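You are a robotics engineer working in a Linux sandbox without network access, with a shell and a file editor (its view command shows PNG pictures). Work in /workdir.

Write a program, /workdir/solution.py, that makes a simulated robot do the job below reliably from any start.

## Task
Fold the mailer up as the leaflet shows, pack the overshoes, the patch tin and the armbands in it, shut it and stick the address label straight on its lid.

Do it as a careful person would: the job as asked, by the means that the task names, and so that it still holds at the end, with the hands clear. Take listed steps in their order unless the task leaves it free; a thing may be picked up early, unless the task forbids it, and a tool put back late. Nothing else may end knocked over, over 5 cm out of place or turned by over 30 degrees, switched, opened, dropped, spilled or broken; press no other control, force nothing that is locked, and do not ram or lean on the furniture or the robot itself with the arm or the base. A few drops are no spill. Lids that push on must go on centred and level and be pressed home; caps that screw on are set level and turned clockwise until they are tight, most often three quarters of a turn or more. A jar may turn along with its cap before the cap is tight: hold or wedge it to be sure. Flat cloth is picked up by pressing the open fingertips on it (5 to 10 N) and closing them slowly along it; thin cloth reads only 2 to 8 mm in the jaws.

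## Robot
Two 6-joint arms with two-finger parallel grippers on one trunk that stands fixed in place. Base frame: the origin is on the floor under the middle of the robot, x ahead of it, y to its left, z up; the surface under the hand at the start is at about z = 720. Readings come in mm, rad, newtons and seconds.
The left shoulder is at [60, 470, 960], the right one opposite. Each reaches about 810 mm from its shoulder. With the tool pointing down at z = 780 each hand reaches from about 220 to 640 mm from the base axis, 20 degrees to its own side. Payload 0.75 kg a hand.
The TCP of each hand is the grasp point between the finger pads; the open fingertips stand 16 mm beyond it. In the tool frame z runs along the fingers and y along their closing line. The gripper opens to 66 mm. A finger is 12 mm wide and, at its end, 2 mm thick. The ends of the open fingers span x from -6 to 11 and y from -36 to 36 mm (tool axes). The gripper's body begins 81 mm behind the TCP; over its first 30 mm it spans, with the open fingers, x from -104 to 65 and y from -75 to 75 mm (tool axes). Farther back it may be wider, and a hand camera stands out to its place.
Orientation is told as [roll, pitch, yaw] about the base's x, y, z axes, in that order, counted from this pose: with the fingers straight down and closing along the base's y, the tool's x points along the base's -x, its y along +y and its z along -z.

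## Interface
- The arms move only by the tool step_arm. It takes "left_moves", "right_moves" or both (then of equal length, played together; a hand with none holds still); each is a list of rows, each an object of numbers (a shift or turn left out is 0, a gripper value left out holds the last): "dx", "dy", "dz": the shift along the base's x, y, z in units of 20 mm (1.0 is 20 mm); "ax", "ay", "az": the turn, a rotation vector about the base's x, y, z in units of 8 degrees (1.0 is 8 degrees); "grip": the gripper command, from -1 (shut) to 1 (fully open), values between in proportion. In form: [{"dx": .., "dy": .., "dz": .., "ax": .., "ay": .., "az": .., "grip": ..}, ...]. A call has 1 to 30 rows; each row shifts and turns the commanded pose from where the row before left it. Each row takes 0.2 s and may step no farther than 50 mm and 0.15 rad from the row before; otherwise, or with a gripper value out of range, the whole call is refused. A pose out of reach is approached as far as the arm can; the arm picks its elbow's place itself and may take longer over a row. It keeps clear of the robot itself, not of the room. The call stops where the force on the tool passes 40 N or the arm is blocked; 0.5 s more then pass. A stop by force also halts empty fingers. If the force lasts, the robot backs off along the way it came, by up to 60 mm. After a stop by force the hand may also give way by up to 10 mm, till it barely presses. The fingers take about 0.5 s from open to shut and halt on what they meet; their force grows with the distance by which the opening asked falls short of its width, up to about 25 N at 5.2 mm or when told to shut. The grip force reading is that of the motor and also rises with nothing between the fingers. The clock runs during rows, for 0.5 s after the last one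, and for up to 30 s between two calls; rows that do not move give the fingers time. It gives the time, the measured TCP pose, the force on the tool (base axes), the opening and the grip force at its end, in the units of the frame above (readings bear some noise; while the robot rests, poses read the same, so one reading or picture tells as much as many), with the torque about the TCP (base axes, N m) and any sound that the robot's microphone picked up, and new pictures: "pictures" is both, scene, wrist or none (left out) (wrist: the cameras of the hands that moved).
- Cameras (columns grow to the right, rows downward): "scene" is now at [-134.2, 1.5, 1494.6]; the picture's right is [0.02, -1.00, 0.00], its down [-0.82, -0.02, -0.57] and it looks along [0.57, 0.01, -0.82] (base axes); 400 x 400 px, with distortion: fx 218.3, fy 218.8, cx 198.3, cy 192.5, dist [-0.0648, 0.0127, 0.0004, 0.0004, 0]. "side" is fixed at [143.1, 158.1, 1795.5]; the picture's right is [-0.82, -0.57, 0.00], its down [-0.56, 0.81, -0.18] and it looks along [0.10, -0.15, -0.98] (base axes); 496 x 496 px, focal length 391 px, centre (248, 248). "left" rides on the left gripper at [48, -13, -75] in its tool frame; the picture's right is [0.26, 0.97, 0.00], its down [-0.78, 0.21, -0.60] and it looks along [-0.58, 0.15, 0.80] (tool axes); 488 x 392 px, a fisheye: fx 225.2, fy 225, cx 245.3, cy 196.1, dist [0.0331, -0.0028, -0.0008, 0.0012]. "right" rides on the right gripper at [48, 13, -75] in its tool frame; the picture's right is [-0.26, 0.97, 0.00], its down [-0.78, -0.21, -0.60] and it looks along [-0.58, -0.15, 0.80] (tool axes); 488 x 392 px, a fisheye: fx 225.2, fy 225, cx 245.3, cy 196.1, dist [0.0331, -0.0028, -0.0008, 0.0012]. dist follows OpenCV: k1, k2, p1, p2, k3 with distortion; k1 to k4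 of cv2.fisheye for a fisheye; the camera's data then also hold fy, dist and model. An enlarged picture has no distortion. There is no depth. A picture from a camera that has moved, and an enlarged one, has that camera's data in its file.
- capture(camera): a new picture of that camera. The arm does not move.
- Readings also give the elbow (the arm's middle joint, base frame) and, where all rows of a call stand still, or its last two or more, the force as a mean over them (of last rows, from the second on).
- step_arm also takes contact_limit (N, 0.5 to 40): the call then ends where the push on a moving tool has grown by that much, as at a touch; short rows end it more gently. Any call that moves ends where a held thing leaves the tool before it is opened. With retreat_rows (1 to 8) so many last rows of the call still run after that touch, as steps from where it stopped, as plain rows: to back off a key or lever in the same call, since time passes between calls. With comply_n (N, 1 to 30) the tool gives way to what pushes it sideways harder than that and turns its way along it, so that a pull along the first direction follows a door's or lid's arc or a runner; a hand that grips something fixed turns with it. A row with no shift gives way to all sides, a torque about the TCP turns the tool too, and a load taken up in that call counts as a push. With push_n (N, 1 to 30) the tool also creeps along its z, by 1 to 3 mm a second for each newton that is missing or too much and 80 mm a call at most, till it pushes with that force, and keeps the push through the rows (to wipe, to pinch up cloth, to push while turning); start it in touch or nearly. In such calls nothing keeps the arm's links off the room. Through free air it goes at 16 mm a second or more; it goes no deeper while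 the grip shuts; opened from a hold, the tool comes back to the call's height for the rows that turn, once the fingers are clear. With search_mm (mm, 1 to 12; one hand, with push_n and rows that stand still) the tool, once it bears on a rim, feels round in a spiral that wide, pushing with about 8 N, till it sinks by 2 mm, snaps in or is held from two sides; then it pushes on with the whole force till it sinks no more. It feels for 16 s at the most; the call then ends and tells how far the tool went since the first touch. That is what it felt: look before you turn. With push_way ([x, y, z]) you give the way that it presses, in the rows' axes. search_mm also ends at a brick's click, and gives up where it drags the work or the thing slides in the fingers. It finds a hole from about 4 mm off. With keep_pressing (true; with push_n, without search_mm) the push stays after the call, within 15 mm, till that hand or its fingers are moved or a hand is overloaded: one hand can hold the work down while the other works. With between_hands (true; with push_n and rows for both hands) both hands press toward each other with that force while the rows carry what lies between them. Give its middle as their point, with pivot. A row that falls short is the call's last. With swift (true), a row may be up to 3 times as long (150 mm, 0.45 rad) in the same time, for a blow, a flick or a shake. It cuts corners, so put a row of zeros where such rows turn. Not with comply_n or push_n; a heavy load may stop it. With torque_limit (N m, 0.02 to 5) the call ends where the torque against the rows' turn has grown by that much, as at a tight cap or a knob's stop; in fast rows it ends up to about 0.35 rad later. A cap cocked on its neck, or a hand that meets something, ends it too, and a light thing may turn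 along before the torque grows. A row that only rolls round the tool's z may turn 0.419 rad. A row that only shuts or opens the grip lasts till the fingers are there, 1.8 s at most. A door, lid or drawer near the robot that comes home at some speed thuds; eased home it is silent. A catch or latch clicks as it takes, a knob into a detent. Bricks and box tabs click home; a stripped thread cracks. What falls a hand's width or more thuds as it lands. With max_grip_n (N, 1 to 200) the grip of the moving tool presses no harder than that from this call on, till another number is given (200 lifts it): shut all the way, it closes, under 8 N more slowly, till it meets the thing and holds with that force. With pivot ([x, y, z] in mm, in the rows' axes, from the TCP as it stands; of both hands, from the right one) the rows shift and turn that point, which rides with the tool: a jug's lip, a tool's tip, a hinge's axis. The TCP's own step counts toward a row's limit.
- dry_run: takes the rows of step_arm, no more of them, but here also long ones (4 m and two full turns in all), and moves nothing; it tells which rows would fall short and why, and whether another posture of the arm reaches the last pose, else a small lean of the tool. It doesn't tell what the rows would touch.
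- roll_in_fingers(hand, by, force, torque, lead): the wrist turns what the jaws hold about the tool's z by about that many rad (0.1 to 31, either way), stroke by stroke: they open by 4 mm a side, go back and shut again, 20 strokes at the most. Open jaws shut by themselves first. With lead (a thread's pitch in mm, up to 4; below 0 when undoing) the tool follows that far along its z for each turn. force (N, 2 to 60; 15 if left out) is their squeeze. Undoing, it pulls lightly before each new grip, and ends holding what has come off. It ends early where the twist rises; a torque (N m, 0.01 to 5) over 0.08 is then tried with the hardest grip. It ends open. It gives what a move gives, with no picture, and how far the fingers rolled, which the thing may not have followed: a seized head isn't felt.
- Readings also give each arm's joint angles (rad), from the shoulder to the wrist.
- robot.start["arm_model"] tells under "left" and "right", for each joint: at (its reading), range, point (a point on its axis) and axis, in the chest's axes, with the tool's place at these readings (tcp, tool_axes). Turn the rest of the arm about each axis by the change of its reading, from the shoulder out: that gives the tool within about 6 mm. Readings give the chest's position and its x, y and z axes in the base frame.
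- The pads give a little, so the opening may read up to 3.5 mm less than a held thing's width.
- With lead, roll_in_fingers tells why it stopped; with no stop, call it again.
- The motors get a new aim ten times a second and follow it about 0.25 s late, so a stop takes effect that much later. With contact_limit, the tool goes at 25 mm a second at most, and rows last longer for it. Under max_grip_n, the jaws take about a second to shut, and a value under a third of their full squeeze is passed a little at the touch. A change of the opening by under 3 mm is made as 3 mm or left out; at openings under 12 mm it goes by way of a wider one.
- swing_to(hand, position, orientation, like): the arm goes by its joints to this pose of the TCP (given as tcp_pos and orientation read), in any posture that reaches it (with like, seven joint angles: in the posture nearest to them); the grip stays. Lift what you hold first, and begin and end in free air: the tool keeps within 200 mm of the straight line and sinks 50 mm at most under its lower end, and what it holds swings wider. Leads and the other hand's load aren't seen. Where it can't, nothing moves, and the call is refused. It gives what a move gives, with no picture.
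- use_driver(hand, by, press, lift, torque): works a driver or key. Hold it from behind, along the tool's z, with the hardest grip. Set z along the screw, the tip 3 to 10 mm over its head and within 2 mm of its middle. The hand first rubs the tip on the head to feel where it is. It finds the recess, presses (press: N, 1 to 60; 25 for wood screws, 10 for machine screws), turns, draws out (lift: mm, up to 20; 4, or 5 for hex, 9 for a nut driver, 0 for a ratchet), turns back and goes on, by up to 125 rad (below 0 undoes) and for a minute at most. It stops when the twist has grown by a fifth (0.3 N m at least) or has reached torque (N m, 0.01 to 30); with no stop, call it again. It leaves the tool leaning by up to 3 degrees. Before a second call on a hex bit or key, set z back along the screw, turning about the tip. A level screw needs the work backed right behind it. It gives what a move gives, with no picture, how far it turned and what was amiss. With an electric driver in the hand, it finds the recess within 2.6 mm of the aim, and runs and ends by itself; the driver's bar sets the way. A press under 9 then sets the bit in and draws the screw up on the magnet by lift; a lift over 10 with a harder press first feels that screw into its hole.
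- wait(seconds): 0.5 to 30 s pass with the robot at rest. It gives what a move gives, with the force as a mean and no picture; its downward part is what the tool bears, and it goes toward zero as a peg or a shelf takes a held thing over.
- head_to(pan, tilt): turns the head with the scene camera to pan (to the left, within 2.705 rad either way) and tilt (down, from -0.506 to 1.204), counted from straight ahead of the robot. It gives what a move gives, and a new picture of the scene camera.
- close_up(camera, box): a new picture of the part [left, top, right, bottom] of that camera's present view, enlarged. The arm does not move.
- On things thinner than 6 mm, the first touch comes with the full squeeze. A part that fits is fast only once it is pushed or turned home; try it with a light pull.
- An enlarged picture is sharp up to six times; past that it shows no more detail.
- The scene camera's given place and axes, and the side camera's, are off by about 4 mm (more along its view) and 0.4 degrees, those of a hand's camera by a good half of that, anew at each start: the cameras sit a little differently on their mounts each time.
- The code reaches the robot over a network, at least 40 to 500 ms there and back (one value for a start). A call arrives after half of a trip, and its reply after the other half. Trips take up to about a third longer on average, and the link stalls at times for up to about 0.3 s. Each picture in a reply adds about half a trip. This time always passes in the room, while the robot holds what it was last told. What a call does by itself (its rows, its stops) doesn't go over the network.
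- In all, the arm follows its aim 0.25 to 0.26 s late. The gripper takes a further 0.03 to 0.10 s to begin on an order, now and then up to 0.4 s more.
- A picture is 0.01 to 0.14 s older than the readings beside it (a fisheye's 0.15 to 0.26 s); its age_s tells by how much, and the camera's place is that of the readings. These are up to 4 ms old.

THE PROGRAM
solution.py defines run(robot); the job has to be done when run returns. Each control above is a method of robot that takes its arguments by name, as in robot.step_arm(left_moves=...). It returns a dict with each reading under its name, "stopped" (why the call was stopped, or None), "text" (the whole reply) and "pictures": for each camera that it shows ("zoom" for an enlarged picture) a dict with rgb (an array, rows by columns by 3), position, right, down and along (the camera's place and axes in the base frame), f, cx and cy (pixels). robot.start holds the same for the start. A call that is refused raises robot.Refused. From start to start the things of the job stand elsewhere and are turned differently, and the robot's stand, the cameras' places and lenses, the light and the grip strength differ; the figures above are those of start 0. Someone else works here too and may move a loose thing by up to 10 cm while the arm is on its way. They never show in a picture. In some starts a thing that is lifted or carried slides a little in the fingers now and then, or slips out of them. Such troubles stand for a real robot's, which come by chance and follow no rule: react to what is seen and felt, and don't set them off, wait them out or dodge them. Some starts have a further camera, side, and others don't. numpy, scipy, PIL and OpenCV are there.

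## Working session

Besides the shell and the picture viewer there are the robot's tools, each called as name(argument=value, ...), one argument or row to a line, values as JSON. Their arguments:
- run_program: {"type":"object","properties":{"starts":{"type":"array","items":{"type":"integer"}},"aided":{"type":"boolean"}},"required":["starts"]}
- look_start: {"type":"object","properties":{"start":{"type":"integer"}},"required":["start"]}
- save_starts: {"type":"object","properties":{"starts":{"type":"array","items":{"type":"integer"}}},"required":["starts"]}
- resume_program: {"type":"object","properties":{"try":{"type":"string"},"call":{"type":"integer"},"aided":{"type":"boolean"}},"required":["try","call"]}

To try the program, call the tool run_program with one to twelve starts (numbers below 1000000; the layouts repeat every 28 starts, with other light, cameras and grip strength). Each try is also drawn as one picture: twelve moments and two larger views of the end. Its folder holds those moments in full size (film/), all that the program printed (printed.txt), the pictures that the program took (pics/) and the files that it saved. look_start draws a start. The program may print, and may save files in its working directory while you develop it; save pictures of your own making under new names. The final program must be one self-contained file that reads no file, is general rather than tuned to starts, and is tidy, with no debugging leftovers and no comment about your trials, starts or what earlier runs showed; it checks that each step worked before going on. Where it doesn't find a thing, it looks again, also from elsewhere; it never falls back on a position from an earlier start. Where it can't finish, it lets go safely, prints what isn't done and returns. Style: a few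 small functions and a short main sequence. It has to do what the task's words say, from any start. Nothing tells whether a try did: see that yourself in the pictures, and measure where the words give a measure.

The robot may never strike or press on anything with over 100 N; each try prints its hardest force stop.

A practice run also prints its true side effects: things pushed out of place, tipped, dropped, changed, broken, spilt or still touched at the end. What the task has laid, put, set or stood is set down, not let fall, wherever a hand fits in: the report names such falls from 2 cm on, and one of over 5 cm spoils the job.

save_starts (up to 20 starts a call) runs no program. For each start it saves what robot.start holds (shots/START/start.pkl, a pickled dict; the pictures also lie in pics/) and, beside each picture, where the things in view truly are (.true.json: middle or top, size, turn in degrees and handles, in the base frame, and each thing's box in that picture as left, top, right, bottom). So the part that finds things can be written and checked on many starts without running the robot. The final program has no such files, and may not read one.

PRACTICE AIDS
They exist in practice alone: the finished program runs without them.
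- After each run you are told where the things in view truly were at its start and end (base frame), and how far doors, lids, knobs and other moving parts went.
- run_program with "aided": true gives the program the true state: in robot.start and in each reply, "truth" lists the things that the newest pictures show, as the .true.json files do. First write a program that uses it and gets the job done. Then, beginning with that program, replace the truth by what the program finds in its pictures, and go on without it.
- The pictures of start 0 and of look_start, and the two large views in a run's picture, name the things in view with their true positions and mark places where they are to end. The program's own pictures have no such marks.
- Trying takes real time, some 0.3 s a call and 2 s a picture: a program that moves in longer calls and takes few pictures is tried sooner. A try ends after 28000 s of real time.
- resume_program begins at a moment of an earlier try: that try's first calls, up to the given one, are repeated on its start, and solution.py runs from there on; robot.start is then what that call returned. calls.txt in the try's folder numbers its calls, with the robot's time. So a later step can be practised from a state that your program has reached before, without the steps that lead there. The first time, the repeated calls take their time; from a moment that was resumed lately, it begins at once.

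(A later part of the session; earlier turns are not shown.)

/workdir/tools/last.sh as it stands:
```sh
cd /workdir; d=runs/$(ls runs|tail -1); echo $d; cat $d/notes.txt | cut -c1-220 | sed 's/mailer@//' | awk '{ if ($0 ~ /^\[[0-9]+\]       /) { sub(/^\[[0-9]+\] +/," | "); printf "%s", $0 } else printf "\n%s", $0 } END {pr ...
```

```bash
cd /workdir && sh tools/last.sh | grep -v CLEAR
```

```text
runs/041_start9

[131] look bawa=34 Rwato=1 [386.0, 29.0, 721.0],-90.0,0
[133] PROBE 1.5 1.5
[135] 2 [  29.9 -115.4    1.5] [  5.4 -15.4  -8.3] 62.9 1.4 [383.1  31.4 -89.7] [ 2.3  1.2 18.1]
[137] 9 [  32.9 -114.3    6.8] [  5.9 -11.7  -8.3] 62.6 1.3 [383.3  31.4 -89.9] [ 2.4  1.4 17.4]
[139] 13 [  30.1 -111.2   12.3] [ 0.1 -0.4 -7.8] 62.6 1.3 [383.3  31.4 -89.9] [ 2.2  0.9 18.1]
[141] 19 [  31.8 -110.2   18.2] [-1.8  1.8 -8.2] 62.6 1.3 [383.3  31.4 -89.9] [ 1.1  0.7 17.7]
[143] look frwa=1 bawa=34 Rwato=1 [386.0, 29.0, 721.0],-90.0,0
[145] PROBE 2.2 1.5
[147] 2 [  29.6 -115.8   -0.3] [  4.3 -11.5  -8.2] 62.6 1.3 [383.3  31.4 -89.9] [ 0.5  0.5 18. ]
[149] 9 [  32.8 -113.6    5.6] [ 0.4 -2.9 -8.8] 62.6 1.1 [383.3  31.4 -89.9] [ 0.8 -0.1 18.9]
[151] 13 [  32.5 -110.7   10.1] [ 0.8 -3.3 -7. ] 62.6 1.1 [383.3  31.4 -89.9] [-0.6  0.2 16.7]
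[153] 19 [  28.6 -108.    18.8] [-0.6  0.7 -7.9] 62.6 1.1 [383.3  31.4 -89.9] [-0.6  0.6 18. ]
[155] look frwa=1 bawa=34 Rwato=1 [386.0, 29.0, 721.0],-90.0,0
[157] PROBE 3 1.5
[159] 2 [  29.  -115.5    0.2] [  2.  -14.4  -8.8] 62.9 1.5 [383.3  31.6 -89.9] [-0.5  0.6 17.4]
[161] 9 [  30.1 -115.7    4.3] [ -5.    1.9 -10. ] 63.2 5.2 [384.1  31.6 -90.2] [-0.2  0.5 16.9]
[163] 13 [  33.7 -110.5    9. ] [ 0.6 -0.8 -7.6] 62.6 0.5 [384.1  31.6 -90.2] [-0.2 -0.2 17.1]
[165] 19 [  29.6 -104.3   18.1] [-1.9  1.3 -7.5] 62.6 0.5 [384.1  31.6 -90.2] [ 0.  -0.2 17.3]
[167] look bawa=34 Rwato=1 [387.0, 30.0, 721.0],-91.0,0
[169] PROBE 3.8 1.5
[171] 2 [  29.6 -115.8    1.6] [  2.2 -15.   -9.7] 62.9 2.4 [384.3  31.6 -90.4] [ 0.5  0.8 16. ]
[173] 9 [  31.3 -115.7    5.6] [  1.  -12.1 -11.1] 63.2 5.0 [384.9  32.  -90.5] [-2.1 -0.8 15.4]
[175] 13 [  31.7 -105.4   14.6] [-0.4  0.3 -7.9] 62.6 0.6 [384.9  32.  -90.5] [-2.1 -0.5 16.4]
[177] 19 [  31.8 -103.7   18.6] [-2.3  1.9 -7.2] 62.6 0.6 [384.9  32.  -90.5] [-1.8 -0.6 16.9]
[179] look bawa=34 Rwato=1 [388.0, 30.0, 721.0],-91.0,0
[181] PROBE 4.6 1.5
[183] 2 [  29.6 -116.2   -0. ] [ -1.9 -12.   -8.9] 63.2 1.2 [386.1  32.  -91.5] [ 0.2  1.2 15.8]
[185] 9 [  30.3 -115.5    5.9] [  1.6 -16.3 -10.9] 63.2 6.3 [387.7  31.8 -92.3] [ 1.   1.9 15.8]
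[187] 13 [  30.2 -115.1    9.8] [ -0.4 -13.8 -10.9] 63.2 9.5 [389.1  32.  -93.8] [ 2.3  0.8 15.4]
[189] 19 [  33.5 -112.8   14.3] [ 2.  -7.5 -8.5] 62.6 0.1 [390.7  31.  -94.8] [-0.5 -1.6 19.9]
[191] look bawa=34 Rouwa=1 [394.0, 29.0, 721.0],-95.0,0
```

```bash
cd /workdir && ls && wc -l src/*.py tools/*
```

```text
pics
runs
shots
solution.py
src
start0
tools
   91 src/a_kin.py
  191 src/b_ctl.py
  285 src/c_vis.py
  198 src/d_box.py
  160 src/dev.py
  187 src/e_fold.py
   23 src/exp.py
   39 src/f_sides.py
   42 tools/fake.py
    1 tools/last.sh
   26 tools/layouts.py
   81 tools/lib0.py
    1 tools/mk.sh
   14 tools/mont.py
  174 tools/plan.py
   31 tools/stiff.py
   15 tools/trace.py
    6 tools/truth.py
   87 tools/vis0.py
 1652 total
```

```bash
cd /workdir && cat src/a_kin.py src/b_ctl.py
```

```text
import cv2
import numpy as np
from scipy.ndimage import map_coordinates
from scipy.optimize import least_squares
from scipy.spatial.transform import Rotation

# ---------------------------------------------------------------- kinematics

SIDE = {"right": 1, "left": -1}
DOWN = np.diag([-1.0, 1.0, -1.0])                       # tool axes with the fingers straight down
FLANGE = np.array([[0, 0, 1], [0, 1, 0], [-1, 0, 0.0]])  # tool axes in the last link's axes
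TIP = np.array([3.8, 0.0, 16.0])                        # middle of the fingers' ends, from the TCP
HAND = 199.7                                            # wrist to TCP
LIMITS = np.array([[-3.0, -1.75, 0.7, -2.93, 0.2, -2.93], [3.0, 1.18, 3.05, 2.93, 2.14, 2.93]])
FRICTION = np.radians([0.18, 1.08, 0.56, 0.25, 0.25, 0.2])  # how far each joint trails its command
TABLE = 720.0


class Trouble(Exception):
    """A step could not be done."""


def vec(*a):
    return np.array(a, float)


def unit(v):
    return v / (np.linalg.norm(v, axis=-1, keepdims=True) + 1e-12)


def rot_x(a):
    c, s = np.cos(a), np.sin(a)
    return np.array([[1, 0, 0], [0, c, -s], [0, s, c]])


def rot_y(a):
    c, s = np.cos(a), np.sin(a)
    return np.array([[c, 0, s], [0, 1, 0], [-s, 0, c]])


def rot_z(a):
    c, s = np.cos(a), np.sin(a)
    return np.array([[c, -s, 0], [s, c, 0], [0, 0, 1]])


def turn(w):
    return cv2.Rodrigues(np.asarray(w, float))[0]


def turn_of(R):
    return Rotation.from_matrix(R).as_rotvec()


def tool(toward=0.0, lean=0.0, yaw=None):
    """Tool axes: fingers down, turned by yaw, then leant so that they point toward an azimuth (degrees)."""
    a = np.radians(toward)
    return turn(np.radians(lean) * vec(np.sin(a), -np.cos(a), 0)) @ rot_z(a if yaw is None else np.radians(yaw)) @ DOWN


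def chain(hand, q):
    """TCP, tool axes, and the points and axes of the joints."""
    s = SIDE[hand]
    shoulder = vec(60, -470 * s, 960)
    waist = rot_z(s * q[0])
    elbow = shoulder + waist @ rot_y(q[1]) @ vec(60, 0, 300)
    fore = waist @ rot_y(q[1] + q[2] - np.pi / 2)
    wrist = elbow + 300 * fore[:, 0]
    rolled = fore @ rot_x(s * q[3])
    last = rolled @ rot_y(q[4]) @ rot_x(s * q[5])
    points = np.array([shoulder, shoulder, elbow, wrist, wrist, wrist])
    axes = np.array([s * waist[:, 2], waist[:, 1], waist[:, 1], s * fore[:, 0], rolled[:, 1], s * last[:, 0]])
    return wrist + HAND * last[:, 0], last @ FLANGE, points, axes


def joints_for(hand, tcp, R, near=None):
    """Joint angles for a TCP pose, with the wrist as in 'near' or else bent forward; None if the arm is too short."""
    s = SIDE[hand]
    last = R @ FLANGE.T
    w = tcp - HAND * last[:, 0] - vec(60, -470 * s, 960)
    a, r, upper, bend = np.arctan2(w[1], w[0]), np.hypot(w[0], w[1]), np.hypot(60, 300), np.arctan2(60, 300)
    d = np.hypot(r, w[2])
    if d > upper + 299:
        return None
    q2 = np.pi / 2 - np.arctan2(w[2], r) - np.arccos((upper**2 + d * d - 300**2) / (2 * upper * d)) - bend
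    q3 = np.pi - np.arccos((upper**2 + 300**2 - d * d) / (2 * upper * 300)) + bend
    M = (rot_z(a) @ rot_y(q2 + q3 - np.pi / 2)).T @ last
    both = [vec(s * a, q2, q3, s * np.arctan2(g * M[1, 0], -g * M[2, 0]), g * np.arccos(np.clip(M[0, 0], -1, 1)),
                s * np.arctan2(g * M[0, 1], g * M[0, 2])) for g in (1, -1)]
    return both[0] if near is None else min(both, key=lambda q: np.abs(q - near)[3:].sum())


# ---------------------------------------------------------------- moving the arms

class Arm:
    """One arm: where its fingertips truly are, and what to command so that they get to a goal."""

    def __init__(self, hand, reply):
        self.hand = hand
        self.set_errors(np.zeros(18))
        self.opening = 66.0
        self.q = np.delete(reply[hand + "_joint angles"], 2)
        self.command = (reply[hand + "_tcp_pos"] + vec(0, 0, 4), DOWN)
        self.drift = np.zeros(6)        # what the joints' commands are off by, learned in free motion
        self.read(reply)
        self.aim = self.q
        self.goal = self.pose()

    def read(self, reply):
        tcp = np.array(reply[self.hand + "_tcp_pos"])
        R = Rotation.from_euler("xyz", reply[self.hand + "_orientation"]).as_matrix() @ DOWN
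        told = np.delete(reply[self.hand + "_joint angles"], 2)
        fine = joints_for(self.hand, tcp, R, told)
        self.q = told if fine is None or np.abs(fine - told).max() > 0.02 else fine
        self.gap = reply[self.hand + "_opening"]
        self.force = np.array(reply[self.hand + "_force"])

    def set_errors(self, errors):
        """Joint offsets, shift and turn of the arm's foot, shift and turn of its camera (mm, degrees)."""
        self.offsets, self.mount = np.radians(errors[:6]), errors[12:]
        self.foot_turn = turn(np.radians(errors[9:12]))
        foot = vec(60, -470 * SIDE[self.hand], 960)
        self.foot_shift = errors[6:9] + foot - self.foot_turn @ foot

    def pose(self, q=None):
        """True place of the fingertips and true tool axes."""
        tcp, R = chain(self.hand, (self.q if q is None else q) + self.offsets)[:2]
        return self.foot_turn @ (tcp + R @ TIP) + self.foot_shift, self.foot_turn @ R

    def solve(self, p, R, near=None):
        """Joint readings that put the fingertips here, leant a little where the joints ask for it; None if out of reach."""
        back = self.foot_turn.T
        q = joints_for(self.hand, back @ (p - R @ TIP - self.foot_shift), back @ R)
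        if q is not None:
            q = q - self.offsets
            if np.all((q > LIMITS[0]) & (q < LIMITS[1])) and (near is None or np.abs(q - near).max() < 1.5):
                return q
        if near is None:
            out = unit((p - vec(60, -470 * SIDE[self.hand], 0)) * [1, 1, 0])
            near = q if q is not None else self.solve(p - 40 * out, R)

        def misfit(q):
            at, axes = self.pose(q)
            return np.r_[at - p, 10 * turn_of(axes @ R.T), 0.3 * (q - near)]

        if near is not None:
            fit = least_squares(misfit, np.clip(near, LIMITS[0] + 1e-3, LIMITS[1] - 1e-3), bounds=LIMITS, x_scale=0.1, max_nfev=25)
            if np.linalg.norm(fit.fun[:3]) < 1 and np.linalg.norm(fit.fun[3:6]) < 5:
                return fit.x

    def joints(self, pose, near=None):
        q = self.solve(*pose, near)
        if q is None:
            raise Trouble(f"the {self.hand} hand cannot reach {pose[0].round()}")
        return q

    def slack(self):
        """By how much each joint's command leads the joint."""
        told = joints_for(self.hand, *self.command, self.q)
        return np.zeros(6) if told is None else told - self.q - self.drift

    def commands(self, path, down=False):
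        """Command poses for a path of joint angles: each joint is led by its friction; down keeps the shoulder bearing down."""
        lead, before, out = np.clip(self.slack(), -FRICTION, FRICTION), self.q, []
        for q in path:
            lead = np.clip(lead + 12 * (q - before) + [0, down, 0, 0, 0, 0], -FRICTION, FRICTION)
            out.append(chain(self.hand, q + lead + self.drift)[:2])
            before = q
        self.lead, self.aim = lead, path[-1]
        return out

    def learn(self):
        """After a free motion: put what is left of the error down to the commands."""
        slack = self.slack()
        sliding = np.abs(self.lead) > 0.99 * FRICTION
        extra = np.where(sliding, slack - self.lead, slack - np.clip(slack, -FRICTION, FRICTION))
        self.drift += 0.8 * np.clip(extra, -0.03, 0.03)


def between(a, b, t):
    return a[0] + t * (b[0] - a[0]), turn(t * turn_of(b[1] @ a[1].T)) @ a[1]


def apart(a, b):
    return np.linalg.norm(b[0] - a[0]), np.linalg.norm(turn_of(b[1] @ a[1].T))


class Rig:
    """The robot, moved by true fingertip poses."""

    def __init__(self, robot):
        self.robot = robot
        self.arms = {hand: Arm(hand, robot.start) for hand in SIDE}
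        self.sounds = []

    def call(self, name, **args):
        reply = getattr(self.robot, name)(**args)
        if "left_tcp_pos" in reply:
            for arm in self.arms.values():
                arm.read(reply)
        return reply

    def play(self, paths, jaws={}, down=False):
        """Send joint paths of equal length, one row for each point; jaws gives openings to reach on the way."""
        poses = {hand: self.arms[hand].commands(path, down) for hand, path in paths.items()}
        rows = {hand: [] for hand in paths}
        at = {hand: self.arms[hand].command for hand in paths}
        count = len(next(iter(poses.values())))
        for k in range(count):
            for hand, mm in jaws.items():
                self.arms[hand].opening += (mm - self.arms[hand].opening) / (count - k)
            gaps = [apart(at[hand], poses[hand][k]) for hand in paths]
            parts = int(max(max(d / 48, a / 0.145) for d, a in gaps)) + 1
            for hand in paths:
                shift, spin = poses[hand][k][0] - at[hand][0], turn_of(poses[hand][k][1] @ at[hand][1].T)
                values = np.r_[shift / 20 / parts, np.degrees(spin) / 8 / parts, self.arms[hand].opening / 33 - 1]
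                rows[hand] += [dict(zip(("dx", "dy", "dz", "ax", "ay", "az", "grip"), values.tolist()))] * parts
                at[hand] = poses[hand][k]
        for k in range(0, len(next(iter(rows.values()))), 30):
            reply = self.call("step_arm", **{hand + "_moves": r[k:k + 30] for hand, r in rows.items()})
            if reply["stopped"] or "out of reach" in reply["text"]:
                for hand in paths:
                    arm = self.arms[hand]
                    arm.command, arm.goal, arm.aim, arm.drift = chain(hand, arm.q)[:2], arm.pose(), arm.q, np.zeros(6)
                raise Trouble("the arm was stopped: " + str(reply["stopped"] or "out of reach"))
        for hand in paths:
            self.arms[hand].command = at[hand]
        return reply

    def move(self, step=20.0, free=True, jaws={}, down=False, **ways):
        """Move hands along straight lines through fingertip poses; each hand gets equally many."""
        ways = {hand: [self.arms[hand].goal] + (w if isinstance(w, list) else [w]) for hand, w in ways.items()}
        paths = {hand: [] for hand in ways}
        for k in range(1, len(next(iter(ways.values())))):
            gaps = [apart(w[k - 1], w[k]) for w in ways.values()]
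            n = int(max(max(d / step, a / min(0.13, step / 100)) for d, a in gaps)) + 1
            t = 0.0
            while t < 0.9999:
                now = {hand: (paths[hand] or [self.arms[hand].aim])[-1] for hand in ways}
                for part in (1 / n, 0.5 / n, 0.25 / n):
                    later = min(1.0, t + part)
                    then = {hand: self.arms[hand].joints(between(w[k - 1], w[k], later), now[hand]) for hand, w in ways.items()}
                    if max(np.abs(then[hand] - now[hand]).max() for hand in ways) < 0.2:
                        break
                t = later
                for hand in ways:
                    paths[hand].append(then[hand])
        reply = self.play(paths, jaws, down)
        for hand, w in ways.items():
            self.arms[hand].goal = w[-1]
            if free is True or (free and hand in free):
                self.arms[hand].learn()
        return reply

    def swing(self, **goals):
        """Move hands through free air by their joints, with the wrist in its usual posture."""
        ends = {hand: self.arms[hand].joints(goal) for hand, goal in goals.items()}
        n = int(max(np.max(np.abs(q - self.arms[hand].q) / [0.07, 0.07, 0.08, 0.13, 0.13, 0.13])
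                    for hand, q in ends.items())) + 1
        self.play({hand: list(np.linspace(self.arms[hand].q, q, n + 1)[1:]) for hand, q in ends.items()})
        for hand, goal in goals.items():
            self.arms[hand].goal = goal
            self.arms[hand].learn()

    def miss(self, hand):
        return self.arms[hand].pose()[0] - self.arms[hand].goal[0]

    def settle(self, *hands, within=1.0, tries=4):
        """Correct free hands until they are at their goals."""
        for _ in range(tries):
            off = [hand for hand in hands if np.linalg.norm(self.miss(hand)) > within]
            if not off:
                return
            self.move(**{hand: self.arms[hand].goal for hand in off})

    def grip(self, force=200, **openings):
        """Set the jaws' opening in mm and their greatest force, with the arms at rest."""
        for hand, mm in openings.items():
            self.arms[hand].opening = float(np.clip(mm, 0, 66))
        return self.call("step_arm", **{hand + "_moves": [{"grip": self.arms[hand].opening / 33 - 1}] * 2
                                        for hand in openings}, max_grip_n=force)
```

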